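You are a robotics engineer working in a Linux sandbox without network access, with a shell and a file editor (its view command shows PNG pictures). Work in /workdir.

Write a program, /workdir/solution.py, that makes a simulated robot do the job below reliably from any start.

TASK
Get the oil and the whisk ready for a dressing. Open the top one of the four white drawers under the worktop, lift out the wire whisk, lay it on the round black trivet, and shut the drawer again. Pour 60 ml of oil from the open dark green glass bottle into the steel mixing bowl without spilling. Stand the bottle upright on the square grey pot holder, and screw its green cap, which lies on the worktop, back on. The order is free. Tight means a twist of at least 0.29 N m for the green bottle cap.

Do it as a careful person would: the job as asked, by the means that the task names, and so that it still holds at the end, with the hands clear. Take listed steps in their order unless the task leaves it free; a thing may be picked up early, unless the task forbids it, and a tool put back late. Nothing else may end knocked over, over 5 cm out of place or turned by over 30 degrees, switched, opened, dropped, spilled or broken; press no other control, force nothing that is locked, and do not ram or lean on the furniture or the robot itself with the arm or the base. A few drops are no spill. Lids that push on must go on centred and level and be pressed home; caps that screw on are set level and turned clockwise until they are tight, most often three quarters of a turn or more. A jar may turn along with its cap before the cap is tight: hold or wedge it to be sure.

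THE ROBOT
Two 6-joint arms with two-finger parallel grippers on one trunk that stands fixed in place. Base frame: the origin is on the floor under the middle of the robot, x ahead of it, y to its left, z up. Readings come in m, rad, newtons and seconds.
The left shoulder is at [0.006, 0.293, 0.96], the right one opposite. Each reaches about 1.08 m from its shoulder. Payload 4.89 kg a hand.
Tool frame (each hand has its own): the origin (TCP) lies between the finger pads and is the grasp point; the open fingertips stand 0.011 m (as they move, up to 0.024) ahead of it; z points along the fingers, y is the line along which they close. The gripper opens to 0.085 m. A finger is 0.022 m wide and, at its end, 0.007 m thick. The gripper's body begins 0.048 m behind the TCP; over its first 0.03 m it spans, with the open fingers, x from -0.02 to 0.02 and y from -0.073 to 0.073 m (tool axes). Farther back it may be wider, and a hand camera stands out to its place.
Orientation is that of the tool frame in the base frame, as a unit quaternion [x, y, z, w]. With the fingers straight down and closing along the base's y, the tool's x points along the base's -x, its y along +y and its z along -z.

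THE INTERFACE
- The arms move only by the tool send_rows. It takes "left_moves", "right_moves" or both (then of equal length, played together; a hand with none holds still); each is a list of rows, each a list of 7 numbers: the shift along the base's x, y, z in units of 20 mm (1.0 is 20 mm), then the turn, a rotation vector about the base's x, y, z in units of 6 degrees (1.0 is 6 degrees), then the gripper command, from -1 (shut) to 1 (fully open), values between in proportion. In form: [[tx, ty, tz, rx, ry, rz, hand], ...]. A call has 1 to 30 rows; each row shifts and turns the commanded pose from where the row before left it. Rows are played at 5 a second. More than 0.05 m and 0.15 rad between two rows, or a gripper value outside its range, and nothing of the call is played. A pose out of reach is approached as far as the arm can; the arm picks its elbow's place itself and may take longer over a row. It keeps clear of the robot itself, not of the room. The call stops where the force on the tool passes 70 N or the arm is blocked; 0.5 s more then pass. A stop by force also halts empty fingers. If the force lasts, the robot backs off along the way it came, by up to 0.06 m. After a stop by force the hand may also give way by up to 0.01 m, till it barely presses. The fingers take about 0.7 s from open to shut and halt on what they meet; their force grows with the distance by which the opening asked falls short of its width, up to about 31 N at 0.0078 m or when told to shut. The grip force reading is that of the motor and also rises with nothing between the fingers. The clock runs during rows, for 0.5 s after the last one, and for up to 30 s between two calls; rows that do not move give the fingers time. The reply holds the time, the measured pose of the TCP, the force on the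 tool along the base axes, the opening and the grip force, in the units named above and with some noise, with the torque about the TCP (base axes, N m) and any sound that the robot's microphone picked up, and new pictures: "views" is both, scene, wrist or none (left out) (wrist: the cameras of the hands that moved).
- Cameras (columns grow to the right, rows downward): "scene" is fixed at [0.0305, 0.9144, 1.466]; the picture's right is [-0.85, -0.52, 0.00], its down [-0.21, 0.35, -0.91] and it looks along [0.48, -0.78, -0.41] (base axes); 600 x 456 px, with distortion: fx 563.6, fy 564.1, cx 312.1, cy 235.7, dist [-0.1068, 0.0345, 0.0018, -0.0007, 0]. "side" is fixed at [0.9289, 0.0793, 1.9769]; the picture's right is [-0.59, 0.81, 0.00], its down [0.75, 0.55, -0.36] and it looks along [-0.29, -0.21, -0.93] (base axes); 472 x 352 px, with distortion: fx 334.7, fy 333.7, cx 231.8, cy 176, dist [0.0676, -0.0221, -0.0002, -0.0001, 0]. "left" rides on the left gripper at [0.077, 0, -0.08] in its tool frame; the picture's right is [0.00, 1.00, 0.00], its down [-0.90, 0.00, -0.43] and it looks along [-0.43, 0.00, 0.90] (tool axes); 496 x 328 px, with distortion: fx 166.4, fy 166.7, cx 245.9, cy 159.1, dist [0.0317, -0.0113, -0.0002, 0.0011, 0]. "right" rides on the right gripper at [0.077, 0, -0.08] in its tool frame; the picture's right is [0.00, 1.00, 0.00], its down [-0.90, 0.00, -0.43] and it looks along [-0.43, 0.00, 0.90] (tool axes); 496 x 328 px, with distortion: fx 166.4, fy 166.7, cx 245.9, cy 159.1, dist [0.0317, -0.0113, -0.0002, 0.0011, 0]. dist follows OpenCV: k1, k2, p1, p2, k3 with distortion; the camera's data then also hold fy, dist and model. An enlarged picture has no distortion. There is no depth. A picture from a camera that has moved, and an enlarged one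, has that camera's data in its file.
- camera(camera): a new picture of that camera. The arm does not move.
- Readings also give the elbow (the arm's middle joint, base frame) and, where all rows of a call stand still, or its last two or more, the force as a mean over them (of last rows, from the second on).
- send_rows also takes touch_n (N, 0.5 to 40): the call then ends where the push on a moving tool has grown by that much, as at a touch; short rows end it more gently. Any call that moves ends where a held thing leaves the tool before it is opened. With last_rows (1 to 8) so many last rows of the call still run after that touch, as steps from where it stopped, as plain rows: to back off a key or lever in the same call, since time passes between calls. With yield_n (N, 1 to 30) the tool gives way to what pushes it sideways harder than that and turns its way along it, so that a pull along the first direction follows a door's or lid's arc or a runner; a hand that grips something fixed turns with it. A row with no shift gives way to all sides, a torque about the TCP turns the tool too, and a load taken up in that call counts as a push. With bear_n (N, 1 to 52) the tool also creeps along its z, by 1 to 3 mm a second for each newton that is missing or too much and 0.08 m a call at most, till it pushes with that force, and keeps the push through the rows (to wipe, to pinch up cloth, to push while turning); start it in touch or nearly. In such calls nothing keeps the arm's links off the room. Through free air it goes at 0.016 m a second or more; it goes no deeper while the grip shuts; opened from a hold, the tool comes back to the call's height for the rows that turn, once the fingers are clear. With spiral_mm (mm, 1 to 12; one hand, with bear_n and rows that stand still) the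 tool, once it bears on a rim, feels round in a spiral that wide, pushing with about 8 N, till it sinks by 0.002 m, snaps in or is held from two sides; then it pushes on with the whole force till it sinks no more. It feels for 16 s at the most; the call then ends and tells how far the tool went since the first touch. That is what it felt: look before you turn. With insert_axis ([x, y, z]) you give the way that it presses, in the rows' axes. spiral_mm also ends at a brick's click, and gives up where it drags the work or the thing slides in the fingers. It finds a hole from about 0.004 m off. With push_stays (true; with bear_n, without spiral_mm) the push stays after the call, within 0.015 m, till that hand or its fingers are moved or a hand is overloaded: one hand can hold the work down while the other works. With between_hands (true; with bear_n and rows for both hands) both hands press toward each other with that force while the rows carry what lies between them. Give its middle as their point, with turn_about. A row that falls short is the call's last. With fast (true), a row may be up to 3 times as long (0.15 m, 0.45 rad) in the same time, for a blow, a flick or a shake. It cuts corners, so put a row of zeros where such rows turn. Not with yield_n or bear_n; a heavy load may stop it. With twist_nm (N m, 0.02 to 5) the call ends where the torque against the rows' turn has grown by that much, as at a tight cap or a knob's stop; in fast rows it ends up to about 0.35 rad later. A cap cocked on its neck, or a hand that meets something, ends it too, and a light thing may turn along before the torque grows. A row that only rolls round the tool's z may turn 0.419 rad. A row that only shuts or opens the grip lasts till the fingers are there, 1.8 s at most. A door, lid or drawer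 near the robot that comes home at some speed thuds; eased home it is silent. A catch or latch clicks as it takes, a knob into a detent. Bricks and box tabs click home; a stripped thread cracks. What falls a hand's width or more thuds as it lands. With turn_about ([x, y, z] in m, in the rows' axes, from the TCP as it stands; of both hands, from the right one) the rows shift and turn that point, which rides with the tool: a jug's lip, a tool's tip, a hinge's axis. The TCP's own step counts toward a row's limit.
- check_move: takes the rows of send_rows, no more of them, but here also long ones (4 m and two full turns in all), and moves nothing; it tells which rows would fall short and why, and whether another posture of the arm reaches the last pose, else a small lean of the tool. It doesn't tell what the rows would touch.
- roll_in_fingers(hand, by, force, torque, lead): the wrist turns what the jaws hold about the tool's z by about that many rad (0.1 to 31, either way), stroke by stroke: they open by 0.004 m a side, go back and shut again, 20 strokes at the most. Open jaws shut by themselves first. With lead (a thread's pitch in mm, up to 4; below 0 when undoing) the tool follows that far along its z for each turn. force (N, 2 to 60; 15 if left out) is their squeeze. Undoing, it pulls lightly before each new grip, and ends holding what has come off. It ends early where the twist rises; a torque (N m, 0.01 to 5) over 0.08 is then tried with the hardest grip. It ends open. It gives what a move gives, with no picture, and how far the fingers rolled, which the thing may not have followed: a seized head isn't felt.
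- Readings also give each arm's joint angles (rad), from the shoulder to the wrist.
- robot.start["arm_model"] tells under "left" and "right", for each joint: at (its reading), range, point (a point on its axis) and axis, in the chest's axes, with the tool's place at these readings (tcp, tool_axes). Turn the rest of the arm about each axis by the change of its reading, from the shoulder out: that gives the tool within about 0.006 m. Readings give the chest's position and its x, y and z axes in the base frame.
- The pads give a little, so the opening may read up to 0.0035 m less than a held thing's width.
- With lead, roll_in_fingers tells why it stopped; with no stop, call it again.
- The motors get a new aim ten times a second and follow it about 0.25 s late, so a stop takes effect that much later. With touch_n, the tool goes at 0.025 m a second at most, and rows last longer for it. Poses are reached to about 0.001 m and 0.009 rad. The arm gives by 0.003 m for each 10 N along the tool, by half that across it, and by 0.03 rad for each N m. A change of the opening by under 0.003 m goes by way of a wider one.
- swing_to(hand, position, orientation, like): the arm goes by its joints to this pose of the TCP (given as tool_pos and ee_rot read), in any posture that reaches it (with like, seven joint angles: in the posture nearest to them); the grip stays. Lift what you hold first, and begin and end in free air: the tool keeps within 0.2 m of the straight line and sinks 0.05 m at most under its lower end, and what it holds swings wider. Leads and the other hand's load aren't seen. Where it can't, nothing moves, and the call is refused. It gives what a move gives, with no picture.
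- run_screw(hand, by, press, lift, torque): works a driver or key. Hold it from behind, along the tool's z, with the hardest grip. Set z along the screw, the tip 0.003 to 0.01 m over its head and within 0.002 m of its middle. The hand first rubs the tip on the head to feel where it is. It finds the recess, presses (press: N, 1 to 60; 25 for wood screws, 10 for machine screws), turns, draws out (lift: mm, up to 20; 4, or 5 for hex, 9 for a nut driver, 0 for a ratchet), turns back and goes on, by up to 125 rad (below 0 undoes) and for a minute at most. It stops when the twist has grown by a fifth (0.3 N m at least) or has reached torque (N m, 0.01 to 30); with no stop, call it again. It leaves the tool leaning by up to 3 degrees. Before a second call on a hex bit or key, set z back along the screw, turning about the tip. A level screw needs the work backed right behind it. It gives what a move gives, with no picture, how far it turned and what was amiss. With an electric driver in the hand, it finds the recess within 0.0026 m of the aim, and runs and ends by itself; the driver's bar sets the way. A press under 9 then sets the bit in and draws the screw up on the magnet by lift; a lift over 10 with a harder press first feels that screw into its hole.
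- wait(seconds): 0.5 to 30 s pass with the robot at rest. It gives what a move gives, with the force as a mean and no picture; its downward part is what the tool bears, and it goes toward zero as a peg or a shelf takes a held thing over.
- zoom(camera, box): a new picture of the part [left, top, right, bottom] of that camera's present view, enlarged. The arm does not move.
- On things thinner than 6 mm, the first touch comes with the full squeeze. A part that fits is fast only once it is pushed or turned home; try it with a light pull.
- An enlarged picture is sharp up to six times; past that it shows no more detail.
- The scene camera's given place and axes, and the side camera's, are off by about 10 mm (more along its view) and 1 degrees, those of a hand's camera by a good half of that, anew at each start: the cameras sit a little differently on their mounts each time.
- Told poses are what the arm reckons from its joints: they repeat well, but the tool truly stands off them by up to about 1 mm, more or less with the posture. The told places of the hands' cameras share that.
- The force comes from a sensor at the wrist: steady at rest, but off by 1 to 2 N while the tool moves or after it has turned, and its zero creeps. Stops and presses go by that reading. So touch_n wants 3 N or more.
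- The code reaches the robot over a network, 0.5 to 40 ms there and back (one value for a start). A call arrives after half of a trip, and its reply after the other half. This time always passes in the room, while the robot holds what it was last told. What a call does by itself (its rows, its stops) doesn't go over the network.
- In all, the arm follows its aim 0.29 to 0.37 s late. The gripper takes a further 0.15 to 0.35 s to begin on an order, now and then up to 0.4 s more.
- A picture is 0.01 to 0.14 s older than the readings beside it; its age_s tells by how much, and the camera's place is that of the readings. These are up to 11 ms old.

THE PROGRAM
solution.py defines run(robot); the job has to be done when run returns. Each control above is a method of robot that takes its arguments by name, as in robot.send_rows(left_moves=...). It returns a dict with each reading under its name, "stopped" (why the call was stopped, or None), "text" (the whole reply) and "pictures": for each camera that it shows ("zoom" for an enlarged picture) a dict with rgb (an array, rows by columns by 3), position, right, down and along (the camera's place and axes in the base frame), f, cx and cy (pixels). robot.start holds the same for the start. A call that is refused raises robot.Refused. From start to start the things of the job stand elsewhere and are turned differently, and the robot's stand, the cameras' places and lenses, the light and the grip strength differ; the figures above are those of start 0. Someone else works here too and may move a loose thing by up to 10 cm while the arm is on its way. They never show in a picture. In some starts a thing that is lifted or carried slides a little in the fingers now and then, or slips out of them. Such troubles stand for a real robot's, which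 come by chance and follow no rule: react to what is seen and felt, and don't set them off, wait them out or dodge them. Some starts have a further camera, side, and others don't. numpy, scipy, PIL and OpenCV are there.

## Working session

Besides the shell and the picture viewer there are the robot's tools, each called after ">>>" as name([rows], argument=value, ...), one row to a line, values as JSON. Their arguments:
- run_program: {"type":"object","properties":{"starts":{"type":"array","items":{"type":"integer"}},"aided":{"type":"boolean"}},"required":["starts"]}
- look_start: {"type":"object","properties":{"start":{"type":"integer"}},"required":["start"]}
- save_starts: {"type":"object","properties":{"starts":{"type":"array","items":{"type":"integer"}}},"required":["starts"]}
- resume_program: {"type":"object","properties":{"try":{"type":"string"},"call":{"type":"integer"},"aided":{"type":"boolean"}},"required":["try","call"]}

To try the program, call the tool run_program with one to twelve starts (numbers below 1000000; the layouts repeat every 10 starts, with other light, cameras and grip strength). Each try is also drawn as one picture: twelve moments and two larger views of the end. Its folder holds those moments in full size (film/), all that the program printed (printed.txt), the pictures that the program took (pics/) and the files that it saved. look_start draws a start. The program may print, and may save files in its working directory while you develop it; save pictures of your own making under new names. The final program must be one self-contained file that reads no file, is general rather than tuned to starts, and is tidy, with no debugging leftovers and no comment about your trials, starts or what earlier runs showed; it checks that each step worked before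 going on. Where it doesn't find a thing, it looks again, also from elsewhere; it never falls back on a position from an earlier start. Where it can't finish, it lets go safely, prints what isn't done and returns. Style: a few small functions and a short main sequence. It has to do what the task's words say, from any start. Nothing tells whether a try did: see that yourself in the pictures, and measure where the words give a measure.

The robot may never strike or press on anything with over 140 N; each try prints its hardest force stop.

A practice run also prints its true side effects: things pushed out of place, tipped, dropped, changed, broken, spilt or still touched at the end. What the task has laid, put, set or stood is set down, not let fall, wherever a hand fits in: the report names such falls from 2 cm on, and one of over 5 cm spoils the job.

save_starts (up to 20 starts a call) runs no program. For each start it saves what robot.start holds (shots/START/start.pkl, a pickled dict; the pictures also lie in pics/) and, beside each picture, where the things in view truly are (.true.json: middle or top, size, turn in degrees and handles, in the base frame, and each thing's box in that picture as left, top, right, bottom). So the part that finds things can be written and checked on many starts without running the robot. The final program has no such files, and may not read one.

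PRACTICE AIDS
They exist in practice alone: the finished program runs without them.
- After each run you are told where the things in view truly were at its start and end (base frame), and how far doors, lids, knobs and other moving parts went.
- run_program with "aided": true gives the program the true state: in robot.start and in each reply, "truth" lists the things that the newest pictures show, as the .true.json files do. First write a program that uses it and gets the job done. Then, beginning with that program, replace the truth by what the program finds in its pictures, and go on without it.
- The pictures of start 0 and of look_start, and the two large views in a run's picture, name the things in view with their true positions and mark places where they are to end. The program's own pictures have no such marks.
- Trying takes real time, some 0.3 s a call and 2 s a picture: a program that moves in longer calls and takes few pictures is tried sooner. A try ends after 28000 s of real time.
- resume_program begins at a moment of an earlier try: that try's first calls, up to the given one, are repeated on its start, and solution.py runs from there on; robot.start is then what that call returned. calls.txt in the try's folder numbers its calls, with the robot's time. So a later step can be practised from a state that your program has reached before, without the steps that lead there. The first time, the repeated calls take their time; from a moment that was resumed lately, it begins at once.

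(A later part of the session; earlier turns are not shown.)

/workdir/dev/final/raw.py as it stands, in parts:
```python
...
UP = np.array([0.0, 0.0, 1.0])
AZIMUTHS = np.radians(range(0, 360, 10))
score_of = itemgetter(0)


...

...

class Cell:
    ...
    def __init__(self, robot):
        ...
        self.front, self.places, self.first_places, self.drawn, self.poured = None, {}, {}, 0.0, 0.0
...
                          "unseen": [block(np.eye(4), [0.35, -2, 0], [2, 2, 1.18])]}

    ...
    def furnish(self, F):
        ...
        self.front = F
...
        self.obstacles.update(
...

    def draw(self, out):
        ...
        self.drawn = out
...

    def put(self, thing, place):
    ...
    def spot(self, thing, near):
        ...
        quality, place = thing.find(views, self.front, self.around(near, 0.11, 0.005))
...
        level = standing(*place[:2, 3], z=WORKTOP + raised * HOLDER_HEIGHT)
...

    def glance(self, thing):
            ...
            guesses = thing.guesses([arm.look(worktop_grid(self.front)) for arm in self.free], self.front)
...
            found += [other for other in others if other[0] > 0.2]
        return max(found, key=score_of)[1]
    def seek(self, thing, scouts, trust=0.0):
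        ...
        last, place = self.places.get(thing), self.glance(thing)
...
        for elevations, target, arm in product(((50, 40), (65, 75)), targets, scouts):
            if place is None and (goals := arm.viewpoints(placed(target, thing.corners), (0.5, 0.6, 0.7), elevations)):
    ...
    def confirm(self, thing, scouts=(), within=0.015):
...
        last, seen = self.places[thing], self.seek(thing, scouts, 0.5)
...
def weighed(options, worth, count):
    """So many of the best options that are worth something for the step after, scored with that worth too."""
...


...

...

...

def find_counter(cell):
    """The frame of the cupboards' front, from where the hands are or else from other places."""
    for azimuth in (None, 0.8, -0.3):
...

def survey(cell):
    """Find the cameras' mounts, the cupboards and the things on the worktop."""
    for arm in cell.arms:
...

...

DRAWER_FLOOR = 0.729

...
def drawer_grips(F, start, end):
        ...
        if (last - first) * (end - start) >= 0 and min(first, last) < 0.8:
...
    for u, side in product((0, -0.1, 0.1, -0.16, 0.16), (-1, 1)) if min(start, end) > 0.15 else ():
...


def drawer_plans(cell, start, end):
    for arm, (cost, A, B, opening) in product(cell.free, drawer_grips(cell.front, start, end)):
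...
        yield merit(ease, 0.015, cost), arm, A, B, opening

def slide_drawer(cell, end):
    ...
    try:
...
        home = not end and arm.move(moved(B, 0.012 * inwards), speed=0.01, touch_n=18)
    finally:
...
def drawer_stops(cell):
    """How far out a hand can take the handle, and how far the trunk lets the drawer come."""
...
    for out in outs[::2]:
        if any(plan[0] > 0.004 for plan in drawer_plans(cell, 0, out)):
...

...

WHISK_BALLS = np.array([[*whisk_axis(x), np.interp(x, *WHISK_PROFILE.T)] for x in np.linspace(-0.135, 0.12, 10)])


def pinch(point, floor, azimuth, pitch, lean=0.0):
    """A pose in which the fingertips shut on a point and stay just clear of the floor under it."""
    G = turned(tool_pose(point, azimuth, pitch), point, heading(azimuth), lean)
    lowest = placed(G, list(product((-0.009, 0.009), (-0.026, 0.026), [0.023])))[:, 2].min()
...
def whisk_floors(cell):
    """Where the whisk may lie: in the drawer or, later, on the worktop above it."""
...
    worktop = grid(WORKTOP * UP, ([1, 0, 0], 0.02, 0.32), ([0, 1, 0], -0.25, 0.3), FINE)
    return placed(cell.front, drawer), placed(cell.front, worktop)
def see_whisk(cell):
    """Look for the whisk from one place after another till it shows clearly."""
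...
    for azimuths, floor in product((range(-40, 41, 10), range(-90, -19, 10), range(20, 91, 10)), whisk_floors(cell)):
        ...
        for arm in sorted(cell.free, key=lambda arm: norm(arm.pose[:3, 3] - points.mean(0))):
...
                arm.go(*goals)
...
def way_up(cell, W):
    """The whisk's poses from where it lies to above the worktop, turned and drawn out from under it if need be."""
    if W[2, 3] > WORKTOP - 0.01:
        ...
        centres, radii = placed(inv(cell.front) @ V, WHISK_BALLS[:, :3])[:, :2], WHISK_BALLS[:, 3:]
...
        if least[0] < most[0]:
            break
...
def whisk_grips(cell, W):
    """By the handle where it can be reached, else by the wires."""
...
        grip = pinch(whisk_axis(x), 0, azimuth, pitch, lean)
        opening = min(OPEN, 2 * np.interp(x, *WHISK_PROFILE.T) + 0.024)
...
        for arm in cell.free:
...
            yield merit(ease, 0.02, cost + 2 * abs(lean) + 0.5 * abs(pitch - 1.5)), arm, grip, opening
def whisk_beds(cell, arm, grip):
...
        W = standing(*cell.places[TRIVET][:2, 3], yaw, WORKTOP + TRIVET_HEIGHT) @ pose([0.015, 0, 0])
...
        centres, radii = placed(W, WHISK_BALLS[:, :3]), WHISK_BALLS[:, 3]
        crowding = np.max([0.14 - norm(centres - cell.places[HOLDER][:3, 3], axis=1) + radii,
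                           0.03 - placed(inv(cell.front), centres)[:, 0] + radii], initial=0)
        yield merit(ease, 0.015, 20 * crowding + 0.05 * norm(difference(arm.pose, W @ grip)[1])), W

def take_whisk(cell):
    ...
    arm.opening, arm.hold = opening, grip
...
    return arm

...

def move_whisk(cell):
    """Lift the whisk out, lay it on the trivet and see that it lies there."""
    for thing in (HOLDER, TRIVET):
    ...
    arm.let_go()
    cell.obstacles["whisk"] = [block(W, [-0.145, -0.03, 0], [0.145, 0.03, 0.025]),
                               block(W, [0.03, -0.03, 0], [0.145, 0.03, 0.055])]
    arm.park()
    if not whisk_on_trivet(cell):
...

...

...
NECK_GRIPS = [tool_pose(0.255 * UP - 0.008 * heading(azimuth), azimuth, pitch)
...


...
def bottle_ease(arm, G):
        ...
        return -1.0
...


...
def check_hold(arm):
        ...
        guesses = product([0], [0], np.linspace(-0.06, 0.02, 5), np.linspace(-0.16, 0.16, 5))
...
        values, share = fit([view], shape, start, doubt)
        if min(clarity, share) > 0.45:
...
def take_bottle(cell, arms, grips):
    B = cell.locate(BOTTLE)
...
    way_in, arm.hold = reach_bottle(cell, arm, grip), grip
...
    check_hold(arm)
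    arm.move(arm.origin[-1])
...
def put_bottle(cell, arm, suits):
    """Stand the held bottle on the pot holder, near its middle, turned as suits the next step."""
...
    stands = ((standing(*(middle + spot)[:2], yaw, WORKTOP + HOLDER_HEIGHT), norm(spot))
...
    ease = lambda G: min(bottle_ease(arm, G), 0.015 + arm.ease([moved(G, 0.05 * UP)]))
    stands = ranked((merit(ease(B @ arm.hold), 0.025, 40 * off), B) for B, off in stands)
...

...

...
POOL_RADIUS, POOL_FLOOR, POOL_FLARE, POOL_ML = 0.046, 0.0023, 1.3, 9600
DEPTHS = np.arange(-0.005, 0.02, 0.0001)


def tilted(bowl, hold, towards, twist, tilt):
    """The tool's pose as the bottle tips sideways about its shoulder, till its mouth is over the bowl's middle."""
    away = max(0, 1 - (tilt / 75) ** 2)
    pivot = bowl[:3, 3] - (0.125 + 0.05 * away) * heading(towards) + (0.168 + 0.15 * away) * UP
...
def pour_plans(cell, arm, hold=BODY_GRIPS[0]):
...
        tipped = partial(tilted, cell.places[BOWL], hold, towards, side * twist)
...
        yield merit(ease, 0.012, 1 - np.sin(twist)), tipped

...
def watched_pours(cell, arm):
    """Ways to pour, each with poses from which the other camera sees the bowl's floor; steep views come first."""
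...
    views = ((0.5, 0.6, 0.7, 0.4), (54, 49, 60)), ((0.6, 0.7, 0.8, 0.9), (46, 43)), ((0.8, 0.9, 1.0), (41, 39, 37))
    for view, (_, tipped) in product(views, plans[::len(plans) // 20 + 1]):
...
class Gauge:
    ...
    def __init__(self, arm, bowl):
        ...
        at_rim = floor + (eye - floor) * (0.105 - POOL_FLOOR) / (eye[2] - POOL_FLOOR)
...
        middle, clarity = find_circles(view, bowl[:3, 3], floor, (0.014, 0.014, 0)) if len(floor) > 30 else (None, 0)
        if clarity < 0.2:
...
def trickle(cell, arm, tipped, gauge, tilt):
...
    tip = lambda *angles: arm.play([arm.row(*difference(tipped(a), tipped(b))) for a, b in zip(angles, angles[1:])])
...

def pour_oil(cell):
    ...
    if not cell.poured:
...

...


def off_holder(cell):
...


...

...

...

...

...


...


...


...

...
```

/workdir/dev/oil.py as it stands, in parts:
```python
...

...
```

```bash
cd /workdir/dev; cat > w2.py <<'EOF'
from wrap import *
use('cell'); head('The room')
rep('self.obstacles = {"robot"','''
trunk = block(np.eye(4), [-0.15, -0.57, 0.72], [0.172, 0.57, 0.812])
self.obstacles = {"robot": [trunk, column([-0.1, 0, 0], 0.04, 2), column([-0.1, 0, 1.45], 0.13, 1)],''')
rep('self.obstacles.update(','''
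box = partial(block, F)
self.obstacles.update(
    worktop=[box([0.012, -0.27, 0.83], [0.8, 1.2, WORKTOP - 0.012]),
             box([0.012, -0.27, 0.83], [0.03, 1.2, WORKTOP])],
    cupboards=[box([0.03, -0.27, 0], [0.8, 1.2, 0.69]), box([0.03, 0.25, 0], [0.8, 1.2, 0.86])],
    cooker=[box([0.1, -0.9, 0], [0.8, -0.28, 0.9]), box([0.25, -0.9, 0], [0.8, -0.3, 1])],
    walls=[box([0.8, -2, 0], [1, 2, 3]), box([-2, 1.17, 0], [1, 1.4, 3])],
    clutter=[box([0.3, -0.27, WORKTOP], [0.8, 1.2, 0.9]), box([0.3, -0.2, WORKTOP], [0.8, 0.04, 0.945]),
             box([0.56, -0.27, WORKTOP], [0.8, 0.08, 1.06])])''',5)
rep('self.obstacles["drawer"] =','''
box = partial(block, self.front)
sides = [box([0.03 - out, u - 0.01, 0.69], [0.1, u + 0.01, 0.815]) for u in (-0.22, 0.22)]
self.obstacles["drawer"] = [box([0.03 - out, -0.25, 0.69], [0.06 - out, 0.25, 0.83]), *sides]
self.obstacles["handle"] = [box([-0.007 - out, -0.1, 0.75], [0.03 - out, 0.1, 0.77])]''',2)
rep('raised = thing in','''
on_holder = HOLDER in self.places and norm((place - self.places[HOLDER])[:2, 3]) < 0.075
raised = on_holder and thing in (BOTTLE, CAP, LYING_CAP)''')
rep('return (quality, place) if np.isclose','''
if np.isclose(place[2, 3], level[2, 3]):
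    return quality, place
return thing.find(views, self.front, self.around(level, 0.04, 0.005))''')
rep('others = [self.spot(thing','''
if thing.name in self.obstacles:
    guesses = [guess for guess in guesses if norm((guess - last)[:2, 3]) < 0.25]
others = [self.spot(thing, guess) for guess in guesses]''')
rep('targets = [last] if thing.name','''
targets = [last] if thing.name in self.obstacles else self.front @ [standing(0.2, u) for u in (0.2, 0.55, -0.05)]''')
rep('targets = [last] if thing.name','''
anywhere = [self.front @ standing(0.2, u) for u in (0.2, 0.55, -0.05)]
targets = [last] if thing.name in self.obstacles else anywhere''')
rep('"""Look again just before','"""Look again just before acting, as a plan holds only if the thing has stayed; tell whether it showed."""')
rep('return list(islice(filter','''
rescored = ((score * max(0, worth(*rest)), *rest) for score, *rest in ranked(options))
return list(islice(filter(score_of, rescored), count))''')

use('survey'); head('Step: the first look round')
doc('def find_counter',"The frame of the cupboards' front, from where the hands are or else from other places.")
doc('def survey',"Find the cameras' mounts, the cupboards and the things on the worktop.")

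use('drawer'); head('Step: the drawer')
rep('DRAWER_FLOOR = ','DRAWER_FLOOR = 0.729',2)
rep('def pinch','''
# '''+'---- Step: the whisk '.ljust(118,'-')+'''

WHISK_BALLS = np.array([[*whisk_axis(x), np.interp(x, *WHISK_PROFILE.T)] for x in np.linspace(-0.135, 0.12, 10)])


def pinch(point, floor, azimuth, pitch, lean=0.0):''')
rep('yield 0.3 * (abs(skew)','''
cost = 0.3 * (abs(skew) + abs(last - first))
yield cost, handle_pose(F, start, first, skew, side), handle_pose(F, end, last, skew, side), 0.036''')
rep('yield 2 + abs(u)','''
A, B = (F @ tool_pose([0.043 - out, u, 0.823], side * np.pi / 2, np.pi / 2) for out in (start, end))
yield 2 + abs(u), A, B, 0.06''')
rep('ease = arm.ease(line(backed(A','''
path = line(backed(A, 0.04), A, B, backed(B, 0.04), step=0.08)
ease = arm.ease(path, ignore=["drawer", "handle"], opening=opening)''')
rep('arm.seize("drawer"','''
stop = B if end else moved(B, -0.012 * inwards)
arm.seize("drawer", [backed(A, 0.04), A], (0.006, arm.opening - 0.018), [stop])''')
rep('front = lambda out','''
corners = placed(cell.front, [[0.03, -0.25, 0.78], [0.03, 0.25, 0.78], [-0.01, -0.1, 0.78], [-0.01, 0.1, 0.78]])
trunk, inwards = cell.obstacles["robot"][0], cell.front[:3, 0]
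outs = [out for out in np.arange(0.46, 0.15, -0.01) if distance_to(trunk, corners - out * inwards).min() > 0.012]''',2)
rep('drawer = grid([-cell.drawn','''
depth = min(0.51, cell.drawn + 0.07)
drawer = grid([-cell.drawn, 0, DRAWER_FLOOR], ([1, 0, 0], 0.06, depth), ([0, 1, 0], -0.21, 0.21), FINE)''')
rep('found = [(0.42, None)]','found, ahead = [(0.42, None)], np.degrees(yaw_of(cell.front))')
rep('if goals := arm.viewpoints(points, (0.5, 0.45','if goals := arm.viewpoints(points, (0.5, 0.45, 0.4, 0.34), (65, 75, 55), ahead + azimuths):')
rep('"""The whisk\'s poses from where','"""The whisk\'s poses from where it lies to above the worktop, turned and drawn out from under it if need be."""')
rep('least, most = ','''
least = ([0.08 - cell.drawn, -0.195] - centres + radii).max(0)
most = ([-0.015, 0.195] - centres - radii).min(0)''')
rep('stations, lift = ','''
costs = {-0.045: 0, -0.07: 0.2, -0.032: 0.3, -0.1: 0.6, 0.02: 1.5, 0.05: 1.7, 0.095: 2}
pitches, lift = np.radians(range(60, 136, 15)), way_up(cell, W)
for (x, cost), azimuth, pitch, lean in product(costs.items(), (0, np.pi), pitches, (0, -0.2, 0.2, -0.4, 0.4)):''',2)
rep('opening = min(OPEN, 2 *','''
opening = min(OPEN, 2 * np.interp(x, *WHISK_PROFILE.T) + 0.024)
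path = [backed(W @ grip, 0.14), backed(W @ grip, 0.05), W @ grip, *lift @ grip]''')
rep('ease = arm.ease([backed(W @ grip, 0.14)','ease = arm.ease(path, ignore=["whisk", "trivet"], opening=opening)')
rep('"""Ways to lay the whisk','"""Ways to lay the whisk on the trivet, its heavy handle a little inward, off the pot holder and the edge."""')
rep('ease = arm.ease([moved(W @ grip','''
path = [moved(W @ grip, 0.04 * UP), W @ grip, backed(W @ grip, 0.05)]
ease = arm.ease(path, ignore=["whisk", "trivet", "pot holder"], load=carried(grip, WHISK_BALLS), opening=0.045)''')
rep('crowding = np.max','''
crowding = np.max([0.14 - norm(centres - cell.places[HOLDER][:3, 3], axis=1) + radii,
                   0.03 - placed(inv(cell.front), centres)[:, 0] + radii], initial=0)''')
rep('arm.move(backed(W @ grip, 0.05))','''
way_in = [backed(W @ grip, 0.05), W @ grip]
arm.move(way_in[0])
arm.seize("whisk", way_in, (0.005, opening - 0.008), way_up(cell, W) @ grip, carried(grip, WHISK_BALLS))''',2)
rep('cell.obstacles["whisk"] =','''
cell.obstacles["whisk"] = [block(W, [-0.145, -0.03, 0], [0.145, 0.03, 0.025]),
                           block(W, [0.03, -0.03, 0], [0.145, 0.03, 0.055])]''')
doc('def move_whisk','Lift the whisk out, lay it on the trivet and see that it lies there.')

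use('oil'); head('Handling the bottle')
rep('BOTTLE_BALLS = ','''
BOTTLE_BALLS = np.array([[0, 0, 0.01, 0.048], *([0, 0, z, 0.042] for z in (0.04, 0.075, 0.115, 0.155, 0.19)),
                         [0, 0, 0.245, 0.018], [0, 0, 0.278, 0.018]])
BODY_GRIPS = [tool_pose(0.125 * UP - 0.009 * heading(azimuth), azimuth, 0.5) for azimuth in AZIMUTHS[::9]]
NECK_GRIPS = [tool_pose(0.255 * UP - 0.008 * heading(azimuth), azimuth, pitch)
              for azimuth in AZIMUTHS for pitch in (0.1, 0.5, 0.9)]
HIGH_HOLD = 0.15  # A hand higher up the bottle than this can't tip it safely.''',7)
rep('def tilted','''
# '''+'---- Step: the oil '.ljust(118,'-')+'''

WANTED = 60.0  # millilitres
POISED = 80.0  # degrees of tilt, a little short of where the oil runs
# The bowl's floor, how much its wall widens with height there, and the millilitres for a metre of depth.
POOL_RADIUS, POOL_FLOOR, POOL_FLARE, POOL_ML = 0.046, 0.0023, 1.3, 9600
DEPTHS = np.arange(-0.005, 0.02, 0.0001)


def tilted(bowl, hold, towards, twist, tilt):''')
rep('return arm.ease([level_back(G, 0.075), G','''
path = [level_back(G, 0.075), G, moved(G, 0.05 * UP)]
return arm.ease(path, ignore=["bottle", "pot holder"], load=NO_LOAD, opening=OPEN)''')
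rep('start, clarity = max((search','''
rough = [search([view], [-np.log(view.rgb[..., 2] + 10)], shape, guess, doubt) for guess in guesses]
start, clarity = max(rough, key=lambda found: found[1] - 0.4 * abs(found[0][3]))''')
rep('arm, grip = best(((merit(bottle_ease','''
options = ((merit(bottle_ease(arm, B @ grip), 0.04), arm, grip) for arm, grip in product(arms, grips))
arm, grip = best(options, "take the bottle")''')
rep('arm.seize("bottle", way_in','''
widths = BODY_WIDTHS if grip[2, 3] < 0.2 else NECK_WIDTHS
arm.seize("bottle", way_in, widths, [moved(way_in[-1], 0.05 * UP)], carried(grip, BOTTLE_BALLS))''')
rep('HIGH_HOLD = 0.15','''
BODY_WIDTHS, NECK_WIDTHS = (0.064, 0.076), (0.023, 0.033)
HIGH_HOLD = 0.15  # A hand higher up the bottle than this can't tip it safely.''')
rep('middle, spots = cell.locate','''
middle = cell.locate(HOLDER)[:3, 3]
spots = [np.zeros(3), *ring(0.012, 0, count=8), *ring(0.024, 0, count=8)]
stands = ((standing(*(middle + spot)[:2], yaw, WORKTOP + HOLDER_HEIGHT), norm(spot))
          for spot, yaw in product(spots, AZIMUTHS))''',2)
rep('"""The tool\'s pose as the bottle','"""The tool\'s pose as the bottle tips sideways about its shoulder, till its mouth is over the bowl\'s middle."""')
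rep('for towards, twist, side in','for towards, twist, side in product(AZIMUTHS, np.radians(range(30, 106, 15)), (-1, 1)):')
rep('ease = arm.ease([tipped(tilt)','''
path = [tipped(tilt) for tilt in range(0, 106, 15)]
ease = arm.ease(path, ignore=["bottle"], load=carried(hold, BOTTLE_BALLS), opening=0.07)''')
rep('points, plans = placed','''
points = placed(cell.places[BOWL], solid((0.055, 0.008), (0.11, 0.105, 0, 12)))
plans = ranked(pour_plans(cell, arm, arm.hold))''')
rep('floor = floor[(norm(at_rim','''
hidden = behind(view.eye, bowl[:3, 3] + floor * [1.2, 1.2, 1], *arm.screens())
floor = floor[(norm(at_rim[:, :2], axis=1) < 0.102) & ~hidden]''')
rep('"""Tip the bottle on from','"""Tip the bottle on by small steps, thinning the flow as the bowl fills, then back; give the last tilt."""')
rep('volume = POOL_ML * depth','''
log("oil", self.arm.cell.state["time_s"], round(depth * 1000, 1), round(POOL_ML * depth, 1), np.median(np.abs(dry - np.median(dry, 0))).round(3), round(yellow, 2))
return POOL_ML * depth''',3)
doc('def pour_oil',"Pour while the other hand's camera measures, and top up if the oil settles short.")
rep('def off_holder','''
# '''+'---- Step: the bottle on the pot holder '.ljust(118,'-')+'''


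def off_holder(cell):''')
rep('put_bottle(cell, cell.holder("bottle") or take_bottle','''
arm = cell.holder("bottle") or take_bottle(cell, cell.arms, BODY_GRIPS)
put_bottle(cell, arm, lambda B: max(map(score_of, cap_plans(B, picks)), default=0))''')

use('kin'); rep('score_of = ','''
AZIMUTHS = np.radians(range(0, 360, 10))
score_of = itemgetter(0)''')
use('drawer'); rep('for yaw in np.radians(range(0, 360, 10))','for yaw in AZIMUTHS:')
use('cap'); head('Step: the cap')
rep('AZIMUTHS = ','''
CAP_GRIPS = {pitch: np.array([pinch(0.012 * UP, 0, azimuth, np.radians(pitch)) for azimuth in AZIMUTHS])
             for pitch in (90, 80, 70, 62, 56, 50)}''',2)
rep('TIGHT = ','TIGHT = 0.5  # N m')
rep('options = dict(ignore=["cap"','''
options = dict(ignore=["cap", "pot holder", "worktop", "bottle"], extra=BOTTLE.columns(B),
               other=arm.other.resting, load=NO_LOAD, opening=0.055)''')
rep('beside = [distance_to','''
tips = np.array([placed(C @ grip, [[0, -0.032, 0.02], [0, 0.032, 0.02]]) for grip in grips])
costs = 100 * np.maximum(0, 0.005 - distance_to(cell.obstacles["pot holder"][0], tips).min(1))
picks += ranked((merit(ease, 0.03, cost), arm, pitch, grip) for ease, cost, grip in zip(eases, costs, grips))[:1]''',2)
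rep('picks += ranked','''
scores = [merit(ease, 0.03, cost) for ease, cost in zip(eases, costs)]
picks += ranked((score, arm, pitch, grip) for score, grip in zip(scores, grips))[:1]''')
rep('"""Ways for one hand to pick','"""Ways for one hand to pick the cap and turn it, from an azimuth by a sweep, while the other holds the bottle."""')
rep('eases = np.min([arm.eases(poses','''
options = dict(ignore=["bottle"], other=helper.swept(way_in, **empty), load=NO_LOAD, opening=0.05)
eases = np.min([arm.eases(poses, **options) for poses in overs], 0)''')
rep('for k, count in product(range(36)','for k, count in product(range(len(AZIMUTHS)), (4, 6, 9, 12)):')
rep('yield score ** 0.5','''
cost = 100 / pitch - 0.5 * np.log(count)
yield score ** 0.5 * merit(ease, 0.025, cost), arm, pick, grip, AZIMUTHS[k], AZIMUTHS[count]''')
rep('return np.nansum([np.median(view.sample(rim','''
shades = [np.median(view.sample(rim, view.light) - view.sample(inside, view.light)) for view in facing]
return np.nansum(np.subtract(shades, 0.25))''')
rep('def turn_cap_over','''
def turning_eases(holds, poses):
    """For each arm and grip, how comfortably it takes the cap from, or brings it to, each of these poses."""
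    options = dict(ignore=["cap", "pot holder", "clutter"], opening=0.055)
    eases = [[arm.eases(pose(z * UP) @ poses @ grip, **options) for arm, grip in holds] for z in (0, 0.06)]
    return np.min(eases, 0) - 0.006


def turn_cap_over(cell, cap, lies):
    """Stand the cap, which lies in any of these poses, where it first was; or lay it so that a second grip can."""
    holds, ends = list(product(cell.arms, TURNING_GRIPS)), cell.first_places[CAP] @ np.vstack([SPINS, SPINS @ ON_SIDE])
    taken = turning_eases(holds, cell.places[cap] @ lies)
    stood, laid = np.hsplit(turning_eases(holds, ends), 2)
    onward = np.minimum(laid, stood.max(1, keepdims=True)).max(0)
    scores = np.minimum(taken.max(1, keepdims=True), np.hstack([stood, np.minimum(laid, onward)]))
    options = ((row.max(), *hold, lies[first.argmax()], ends[row.argmax()])
               for row, hold, first in zip(scores * np.repeat([1, 0.2], len(SPINS)), holds, taken))
    arm, grip, lie, end = best(options, "turn the cap over")''',8)
rep('views = cell.views(CAP, C)','''
views, feet = cell.views(CAP, C), cell.around(C, 0.02, 0.005)
flat, lying = (sum(cap.find([view], cell.front, feet)[0] for view in views) for cap in (CAP, LYING_CAP))''',2)
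rep('turn_cap_over(cell, LYING_CAP','''
lie = min(ON_SIDE, ON_SIDE @ ON_BACK, key=lambda lie: hollowness(views, place @ lie))
turn_cap_over(cell, LYING_CAP, [lie])''')
rep('"""The middle of the held cap','"""The middle of the held cap\'s lower edge, its lean between the fingers, and the middle of the bottle\'s mouth."""')
rep('cap_view, mouth_view = ','''
region = solid((0.028, -0.005), (0.028, 0.025))
cap_view, mouth_view = (arm.look(point + region, blanked=False) for point in (cap, mouth))''')
rep('leaning = ((*find_circles','''
leaning = ((*find_circles(cap_view, cap, CAP_RIMS @ turn(arm.pose[:3, 1], -lean), [0.003] * 3), lean)
           for lean in np.radians(range(-16, 17, 4)))''')
rep('"""Turn the cap clockwise','"""Turn the cap clockwise, stroke by stroke, till the twist stops two strokes running; give the whole turn."""')
rep('helix = lambda','helix = lambda a, b: [moved(turned(seat, axis, UP, -t), -0.0007 * t * UP) for t in np.linspace(a, b, 12)]')
rep('stopped = any(arm.follow','''
speed = 0.04 if again else 0.1
stopped = any(arm.follow(helix(a, b), speed, twist_nm=TIGHT) for a, b in zip(parts, parts[1:]))''')
rep('arm.other.seize("bottle"','arm.other.seize("bottle", reach_bottle(cell, arm.other, grip), BODY_WIDTHS)')
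doc('def cap_bottle','Stand the bottle on the pot holder, hold it there with one hand and screw the cap on with the other.')

use('main0'); head('The job')
EOF
python3 w2.py; python3 strip.py;  awk 'length>120{print FILENAME": "$0}' final/raw.py; grep -n "= lambda" final/raw.py
```

```text
final/raw.py:     a, b = (np.arange(low, high + 1e-9, step)[:, None] * np.asarray(vector, float) for vector, low, high in (first, second))
final/raw.py:     """Lightness, redness and blueness, each against those of the bare blue worktop, whose sheen changes smoothly across the picture."""
final/raw.py:         sheen = np.linalg.solve(A.T * trust @ A + 3e-4 * trust.sum() * np.diag([0, 1, 1, 1, 1, 1]), A.T * trust @ values)
final/raw.py:     """A kind of thing on the worktop: its convex parts, its tint, how far off its edge that tint is sure, and the turn that leaves it the same."""
final/raw.py:         return cv2.morphologyEx(np.nan_to_num(marks), cv2.MORPH_CLOSE, disc(0.018 * view.focal[0] / norm(feet.mean((0, 1)) - view.eye))) + 0 * marks
final/raw.py:             edge, out = feet[..., None, :] + weights[some] @ self.corners, self.margin * normals[some] @ view.frame[:3, :2].T
final/raw.py:         starts = [search(views, marks, shape, [x, y, yaw], [0.01, 0.01, 0.07]) for yaw in np.arange(0, self.symmetry, 0.27)]
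final/raw.py:         fits = [fit(views, shape, start, [0.004, 0.004, 0.1]) for start, _ in sorted(starts, key=lambda start: -start[1])[:3]]
final/raw.py: BOTTLE = Thing("bottle", [BODY, solid((0.0138, 0.229), (0.0135, 0.2918))], (-0.72, -0.04, -0.4), (0.35, 0.1, 0.17), 0.009, 90)
final/raw.py: HOLDER = Thing("pot holder", [ring(0.031, 0.01, (0.048, 0.0405, 0))], (0.8, 0.05, -0.23), (0.25, 0.06, 0.11), 0.018, 180)
final/raw.py: WHISK_PROFILE = np.array([[-0.135, 0.01], [-0.02, 0.01], [-0.018, 0.006], [0.06, 0.023], [0.098, 0.028], [0.125, 0.022], [0.143, 0.008]])
final/raw.py:     """How much each point of a floor looks like the whisk: light on the worktop, dark and finely lined in the white drawer."""
final/raw.py:         marks = np.clip([cv2.morphologyEx(light, cv2.MORPH_BLACKHAT, disc(17)) / 0.15 - 0.3, (lined - 2 * np.nanmedian(lined)) / 0.02], 0, 1).mean(0)
final/raw.py:     marks, offsets, found = whisk_marks(view, F, floor), grid(np.zeros(3), (F[:3, 0], -0.17, 0.17), (F[:3, 1], -0.17, 0.17), FINE), []
final/raw.py:         inside = np.abs(offsets @ heading(yaw + np.pi / 2)) < np.interp(offsets @ heading(yaw), *WHISK_PROFILE.T, left=-1, right=-1)
final/raw.py:         tool = np.vstack([hand_balls(max(self.opening, self.read("width")) if opening is None else opening), self.load if load is None else load])
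final/raw.py:         gaps = [distance_to(o, centres) for name, blocks in dict(self.cell.obstacles, extra=extra).items() if name not in ignore for o in blocks]
final/raw.py:         return [*(np.array(shift) / 0.02).tolist(), *(np.degrees(spin) / 6).tolist(), float(2 * self.opening / OPEN - 1)]
final/raw.py:             path = upright_path(self.hand, self.pose, goal, rng, spread) if upright else joint_path(self.hand, start, end, rng, spread)
final/raw.py:         poses = [tool_pose(at, share * np.arctan2(y, x), np.arctan2(-z, np.hypot(x, y)) + 0.6 - 0.5 * share) for share in (1, 0.8, 0.5, 0)]
final/raw.py:         """Poses, the best first, from which the points show past the other arm; the first distances and elevations are preferred."""
final/raw.py:         for (i, distance), (j, elevation), azimuth in product(enumerate(distances), enumerate(np.radians(elevations)), np.radians(azimuths)):
final/raw.py:         reply = self.cell.call("camera", camera=self.hand) if box is None else self.cell.call("zoom", camera=self.hand, box=[int(b) for b in box])
final/raw.py:         mount, share = find_mount(whole, [arm.picture([left, height / 2, left + width / 2, height]) for left in (0, width / 2)])
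163:    leaning = lambda a: np.sin(a) * out + np.cos(a) * UP
422:    mount = lambda x: MOUNT @ pose(x[:3], turn(x[3:], 1))
428:    shifted = lambda shift: gripper([*shift, 0, 0, 0])
547:        shape = lambda values: [placed(standing(*values, z), part) for part in self.parts]
1148:    laid = lambda arm, grip, _: min(0.003, max(map(score_of, whisk_beds(cell, arm, grip))))
1221:    slid = lambda x, y, z, lean: moved(turned(B, G[:3, 3], G[:3, 1], lean), [x, y, z])
1222:    shape = lambda values: [placed(slid(*values), part) for part in BOTTLE.parts]
1252:    ease = lambda G: min(bottle_ease(arm, G), 0.015 + arm.ease([moved(G, 0.05 * UP)]))
1296:    suits = lambda B: max(merit(bottle_ease(arm, B @ grip), 0.03) for arm in pourers for grip in BODY_GRIPS)
1365:    tip = lambda *angles: arm.play([arm.row(*difference(tipped(a), tipped(b))) for a, b in zip(angles, angles[1:])])
1545:    sunk = lambda: (on_rim - arm.pose)[2, 3]
1558:    helix = lambda a, b: [moved(turned(seat, axis, UP, -t), -0.0007 * t * UP) for t in np.linspace(a, b, 12)]
```

```bash
cd /workdir/dev; python3 - <<'EOF'
from wrap import *
s=open('w1.py').read()
use('things')
exec(s[s.index("rep('\"\"\"Lightness"):])
use('things'); rep('"""How much each point of a floor','"""How much each point of a floor looks like the whisk: light on the worktop, dark and lined in the drawer."""')
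use('view'); rep('a, b = (np.arange(low','''
a, b = (np.outer(np.arange(low, high + 1e-9, step), vector) for vector, low, high in (first, second))''')
use('survey'); rep('mount, share = find_mount','''
halves = [arm.picture([left, height / 2, left + width / 2, height]) for left in (0, width / 2)]
mount, share = find_mount(whole, halves)''')
EOF
cat > main0.py <<'EOF'


# ---- The job ---------------------------------------------------------------------------------------------------------


def recover(cell, keep):
    """Let go of what stands by itself, put back what is carried unless it is to be kept, and take the hands clear."""
    for action, arm in product((Arm.let_go, Arm.put_back), sorted(cell.arms, key=lambda arm: len(arm.origin))):
        if not arm.origin or action is Arm.put_back and arm.held not in keep:
            try:
                action(arm)
            except Exception as trouble:
                print(f"{action.__name__}: {trouble}")


def attempt(cell, step, times=5):
    """Do a step, anew after trouble of any kind; tell whether it worked."""
    for left in reversed(range(times)):
        try:
            log("=====", step.__name__)
            step(cell)
            return True
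        except Exception as trouble:
            log("TROUBLE", trouble if isinstance(trouble, Trouble) else __import__("traceback").format_exc())
            print(f"{step.__name__}: {trouble}")
            recover(cell, ("whisk", "bottle") if left else ())
    return False


def run(robot):
    cell = Cell(robot)
    seen = attempt(cell, survey, 2)
    done = {"whisk on the trivet": seen and attempt(cell, open_drawer) and attempt(cell, move_whisk),
            "drawer shut": not cell.drawn or attempt(cell, shut_drawer),
            "60 ml of oil in the bowl": seen and attempt(cell, pour_oil),
            "cap screwed tight": seen and attempt(cell, cap_bottle),
            "bottle on the pot holder": seen and attempt(cell, stand_bottle)}
    missing = ", ".join(goal for goal in done if not done[goal])
    print(f"Not done: {missing}." if missing else "Done.", f"The bowl shows about {cell.poured:.0f} ml of oil.")
EOF
sed -i "s/    out.append(f'#@@ {p}\\\\n')//" strip.py; python3 strip.py; awk 'length>120{print FILENAME": "$0}' final/raw.py; wc final/raw.py; grep -c '#@@' final/raw.py; sed -n 1,60p final/raw.py; cat mock.py
```

```text
 1650 10346 81997 final/raw.py
0
"""Get the oil and the whisk ready for a dressing.

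The hand cameras find the cupboards and the things by fitting their shapes to the pictures. Grips and ways are chosen
with a model of the arms and of the room. Each step looks again just before it acts, checks its result by sight or by
feel, and is tried anew after trouble. The main sequence is run(), at the end.

Lengths are in metres. Single capitals are 4 x 4 poses in the base frame: T and G of a tool, F of the cupboards' front,
B of the bottle, C of the cap, W of the whisk. A grip or hold is the tool's pose in the frame of the thing it holds.
"""
from contextlib import suppress
from functools import partial
from itertools import islice, product
from operator import itemgetter

import cv2
import numpy as np
from numpy.linalg import inv, norm
from scipy import ndimage
from scipy.spatial.distance import cdist
from scipy.spatial.transform import Rotation

UP = np.array([0.0, 0.0, 1.0])
AZIMUTHS = np.radians(range(0, 360, 10))
score_of = itemgetter(0)


class Trouble(Exception):
    """A step cannot be finished."""


class NoWay(Trouble):
    """An arm finds no clear way."""


# ---- Poses and obstacles ---------------------------------------------------------------------------------------------


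def unit(v):
    return np.asarray(v, float) / norm(v, axis=-1, keepdims=True)


def heading(angle):
    return np.array([np.cos(angle), np.sin(angle), 0.0])


def turn(axis, angle):
    return Rotation.from_rotvec(np.asarray(axis, float) * angle).as_matrix()


def pose(position, rotation=np.eye(3)):
    T = np.eye(4)
    T[:3, :3], T[:3, 3] = rotation, position
    return T


def yaw_of(T):
    return np.arctan2(-T[0, 1], T[1, 1])


def tool_pose(position, azimuth, pitch):
import pickle, json, sys, runpy, os
import numpy as np
from scipy.spatial.transform import Rotation
def load(i):
    s=pickle.load(open(f'/workdir/shots/{i}/start.pkl','rb'))
    T={}
    for c in s['pictures']:
        for t in json.load(open(f'/workdir/shots/{i}/pics/000_{c}.true.json'))['things']: T[t['name']]=t
    d=T['top worktop drawer']; a=-np.array(d['axis'])/np.linalg.norm(d['axis']); T['green bottle cap']=dict(name='green bottle cap',yaw=0,foot_top_z=[.87,.892],centre=np.array(d['handles'][0])+0.078*a+0.257*np.cross([0,0,1],a)+[0,0,.119])
    s['truth']=list(T.values())
    return s,T
class Mock:
    class Refused(Exception): pass
    def __init__(self,S,i):
        self.S=S; self.start,self.T=load(i); self.s={k:v for k,v in self.start.items() if k!='pictures'}; self.s['text']=''
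        self.P={h:S['pose'](self.s[h+'_tool_pos'],Rotation.from_quat(self.s[h+'_ee_rot']).as_matrix()) for h in ('left','right')}
    def send_rows(self,**a):
        for h in ('left','right'):
            for r in a.get(h+'_moves',[]):
                r=np.array(r); assert np.linalg.norm(r[:3])<=2.5 and np.linalg.norm(r[3:6])*6<=np.degrees(0.42), r
                P=self.P[h]=self.S['pose'](self.P[h][:3,3]+r[:3]*.02,Rotation.from_rotvec(np.radians(r[3:6]*6)).as_matrix()@self.P[h][:3,:3])
                self.s['time_s']=round(self.s['time_s']+0.2,1)
            if h+'_moves' in a:
                q=self.S['ik'](h,P)[0]; self.s[h+'_joint angles']=np.insert(q,2,0); self.s[h+'_tool_pos']=P[:3,3].round(4); self.s[h+'_ee_rot']=Rotation.from_matrix(P[:3,:3]).as_quat()
        self.s['time_s']+=0.5
        return dict(self.s)
    def camera(self,**a): return dict(stopped=None,text='',pictures={})
    zoom=camera
    def wait(self,**a): return dict(self.s)
if __name__=='__main__':
    os.chdir('/workdir/tmp'); S=runpy.run_path('/workdir/solution.py'); S['run'](Mock(S,int(sys.argv[1])))
```

```bash
cd /workdir/dev; cat > replay.py <<'EOF'
"""feed a recorded run to a program; dump the calls it makes"""
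import sys,os,re,pickle,numpy as np
from mock import *
prog,run,out=sys.argv[1:4]; d=f'/workdir/runs/{run}'; i=int(run.split('start')[1])
os.makedirs(f'/workdir/tmp/r{os.getpid()}',exist_ok=True); os.chdir(f'/workdir/tmp/r{os.getpid()}')
S={}; exec(compile(open(prog).read(),prog,'exec'),S)
L={int(l.split()[0][1:]):l for l in open(d+'/log.txt') if l.startswith('#')}
class R(Mock):
    n=0; seq=[]
    def nxt(self,kind,a):
        self.n+=1; self.seq.append((kind,a)); l=L[self.n]
        if kind[:4] not in l: pickle.dump(self.seq,open(out,'wb')); print('diverged at',self.n,'of',len(L)); os._exit(0)
        return l
    def send_rows(self,**a):
        l=self.nxt('send',a); r=Mock.send_rows(self,**a); h='left' if 'left_moves' in a else 'right'
        m=re.match(r'#\d+ (\S+) \S+ \S+ \d+ (\[.*?\]) \[.*?\] \[.*?\] (\S+)',l)
        self.s['time_s']=float(m[1]); self.s[h+'_tool_pos']=eval(m[2]); self.s[h+'_width']=float(m[3]); self.P[h][:3,3]=self.s[h+'_tool_pos']
        return dict(self.s,stopped='as was asked' if 'asked' in l else None,text='')
    def pic(self,kind,a):
        self.nxt(kind,a); c=pickle.load(open(f'{d}/call{self.n:03d}.pkl','rb')); self.s.update(c['state'])
        for h in self.P: self.P[h]=S['pose'](self.s[h+'_tool_pos'],S['fk'](h,np.delete(self.s[h+'_joint angles'],2))[0][0,:3,:3])
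        return dict(self.s,pictures=c['pictures'])
    def camera(self,**a): return self.pic('camera',a)
    def zoom(self,**a): return self.pic('zoom',a)
    def wait(self,**a): self.nxt('wait',a); return dict(self.s)
r=R(S,i); S['run'](r); pickle.dump(r.seq,open(out,'wb')); print('end',r.n,len(L))
EOF
cat > cmp.py <<'EOF'
import pickle,sys,numpy as np
a,b=(pickle.load(open(f,'rb')) for f in sys.argv[1:3])
worst=0
for k,((x,p),(y,q)) in enumerate(zip(a,b)):
    assert x==y and p.keys()==q.keys(),k
    for n in p:
        if isinstance(p[n],str): assert p[n]==q[n]
        else: worst=max(worst,np.abs(np.array(p[n])-np.array(q[n])).max())
print(len(a),len(b),'largest difference',worst)
EOF
ls /workdir/shots | tr '\n' ' '; head -c 600 /workdir/runs/023_start120/calls.txt
```

```text
0 1 10 11 12 13 14 15 16 17 18 19 2 3 4 5 6 7 8 9 1 2.1 s send_rows
2 3.1 s wait
3 3.1 s camera
4 3.2 s zoom
5 3.2 s zoom
6 5.4 s send_rows
7 6.5 s wait
8 6.5 s camera
9 6.5 s zoom
10 6.5 s zoom
11 6.7 s camera
12 6.9 s camera
13 7.2 s zoom
14 8.9 s send_rows
15 9.9 s send_rows
16 9.9 s zoom
17 10.0 s zoom
18 10.2 s zoom
19 10.3 s zoom
20 10.8 s zoom
21 10.8 s zoom
22 11.0 s zoom
23 11.1 s zoom
24 11.4 s zoom
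25 11.5 s zoom
26 11.7 s zoom
27 11.7 s zoom
28 11.9 s zoom
29 11.9 s zoom
30 12.2 s zoom
31 12.2 s zoom
32 12.3 s zoom
33 12.4 s zoom
34 12.5 s zoom
35 12.6 s zoom
36 12.7 s zoom
37 12.7 s zoom
38 12.9 s zoom
39 13.0 s zoom
40 19.0 s se
```

>>> save_starts(starts=[120,121,122,123,124,125,126,127,128,129])

```text
shots/120: start.pkl, pics/000_scene.true.json, pics/000_right.true.json, pics/000_left.true.json, pics/000_side.true.json
shots/121: start.pkl, pics/000_scene.true.json, pics/000_right.true.json, pics/000_left.true.json, pics/000_side.true.json
shots/122: start.pkl, pics/000_scene.true.json, pics/000_right.true.json, pics/000_left.true.json, pics/000_side.true.json
shots/123: start.pkl, pics/000_scene.true.json, pics/000_right.true.json, pics/000_left.true.json, pics/000_side.true.json
shots/124: start.pkl, pics/000_scene.true.json, pics/000_right.true.json, pics/000_left.true.json, pics/000_side.true.json
shots/125: start.pkl, pics/000_scene.true.json, pics/000_right.true.json, pics/000_left.true.json, pics/000_side.true.json
shots/126: start.pkl, pics/000_scene.true.json, pics/000_right.true.json, pics/000_left.true.json, pics/000_side.true.json
shots/127: start.pkl, pics/000_scene.true.json, pics/000_right.true.json, pics/000_left.true.json, pics/000_side.true.json
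shots/128: start.pkl, pics/000_scene.true.json, pics/000_right.true.json, pics/000_left.true.json, pics/000_side.true.json
shots/129: start.pkl, pics/000_scene.true.json, pics/000_right.true.json, pics/000_left.true.json, pics/000_side.true.json
```

```bash
cd /workdir/dev; export OMP_NUM_THREADS=1; for s in 120 121 122 123 124 125 126 127 128 129; do echo "== $s"; python3 replay.py /workdir/dev/old/v023/solution.py 023_start$s /workdir/tmp/o.pkl 2>&1 | tail -3 & python3 replay.py /workdir/dev/final/raw.py 023_start$s /workdir/tmp/n.pkl 2>&1 | tail -3; wait; python3 cmp.py /workdir/tmp/o.pkl /workdir/tmp/n.pkl 2>&1 | tail -1; done
```

```text
== 120
256 256 largest difference 0
== 121
253 253 largest difference 0
== 122
280 280 largest difference 0
== 123
265 265 largest difference 0
== 124
262 262 largest difference 0
== 125
255 255 largest difference 0
== 126
260 260 largest difference 0
== 127
265 265 largest difference 0
== 128
311 311 largest difference 0
== 129
287 287 largest difference 0
```

```bash
cd /workdir/dev; ./mk; ./mocks 0 9; python3 strip.py; python3 - <<'EOF'
import re,ast,collections,builtins
s=open('/workdir/dev/final/raw.py').read()
print('3+ blank',[s[:m.start()].count('\n') for m in re.finditer(r'\n{4,}',s)], 'trailing',len(re.findall(r' +\n',s)))
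t=ast.parse(s); names=collections.Counter(re.findall(r'[A-Za-z_]\w*',s))
st={n.id for n in ast.walk(t) if isinstance(n,ast.Name) and isinstance(n.ctx,ast.Store)}|{n.arg for n in ast.walk(t) if isinstance(n,ast.arg)}|{n.name for n in ast.walk(t) if isinstance(n,(ast.FunctionDef,ast.ClassDef,ast.ExceptHandler))}|{n.asname or n.name for n in ast.walk(t) if isinstance(n,ast.alias)}
ld={n.id for n in ast.walk(t) if isinstance(n,ast.Name) and isinstance(n.ctx,ast.Load)}
print('undefined',ld-st-set(dir(builtins)),'once',[n for n in st if n and names[n]<2])
import symtable
def walk(tb):
    for c in tb.get_children():
        yield c; yield from walk(c)
top=symtable.symtable(s,'x','exec'); G={x.get_name() for x in top.get_symbols() if x.is_assigned() or x.is_imported() or x.is_namespace()}|set(dir(builtins))
print('bad globals',[(c.get_name(),x.get_name()) for c in walk(top) for x in c.get_symbols() if x.is_global() and x.get_name() not in G])
EOF
grep -n "#" final/raw.py | cut -c1-130; grep -n -i "open(\|pickle\|truth\|trial\|debug" final/raw.py; cp final/raw.py ../solution.py
```

```text
Done. The bowl shows about 60 ml of oil.|1 sim 261 cpu 12|
Done. The bowl shows about 60 ml of oil.|0 sim 251 cpu 13|
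Done. The bowl shows about 60 ml of oil.|3 sim 263 cpu 13|
Done. The bowl shows about 60 ml of oil.|2 sim 292 cpu 23|
Done. The bowl shows about 60 ml of oil.|4 sim 264 cpu 14|
Done. The bowl shows about 60 ml of oil.|5 sim 259 cpu 15|
Done. The bowl shows about 60 ml of oil.|6 sim 268 cpu 16|
Done. The bowl shows about 60 ml of oil.|7 sim 258 cpu 14|
Done. The bowl shows about 60 ml of oil.|8 sim 247 cpu 14|
Done. The bowl shows about 60 ml of oil.|9 sim 263 cpu 14|
3+ blank [] trailing 0
undefined set() once []
bad globals []
35:# ---- Poses and obstacles ---------------------------------------------------------------------------------------------
111:# ---- The model of an arm, and its paths ------------------------------------------------------------------------------
120:# Rows of balls that cover the arm: from which of its points, to which, how many, their radius.
224:# ---- Pictures --------------------------------------------------------------------------------------------------------
299:# ---- Fitting shapes to pictures --------------------------------------------------------------------------------------
406:# ---- The camera's mount ----------------------------------------------------------------------------------------------
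408:# Edges of one open finger that the hand's camera sees, each by its two ends in the tool's frame.
432:# ---- The cupboards and the worktop -----------------------------------------------------------------------------------
477:# ---- The things ------------------------------------------------------------------------------------------------------
572:# Places along the whisk, and its radius there.
611:# ---- An arm ----------------------------------------------------------------------------------------------------------
829:# ---- The room --------------------------------------------------------------------------------------------------------
971:# ---- Step: the first look round --------------------------------------------------------------------------------------
1017:# ---- Step: the drawer ------------------------------------------------------------------------------------------------
1087:# ---- Step: the whisk -------------------------------------------------------------------------------------------------
1208:# ---- Handling the bottle ---------------------------------------------------------------------------------------------
1216:HIGH_HOLD = 0.15  # A hand higher up the bottle than this can't tip it safely.
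1289:# ---- Step: the oil ---------------------------------------------------------------------------------------------------
1291:WANTED = 60.0  # millilitres
1292:POISED = 80.0  # degrees of tilt, a little short of where the oil runs
1293:# The bowl's floor, how much its wall widens with height there, and the millilitres for a metre of depth.
1426:# ---- Step: the bottle on the pot holder ------------------------------------------------------------------------------
1444:# ---- Step: the cap ---------------------------------------------------------------------------------------------------
1453:TIGHT = 0.5  # N m
1616:# ---- The job ---------------------------------------------------------------------------------------------------------
```

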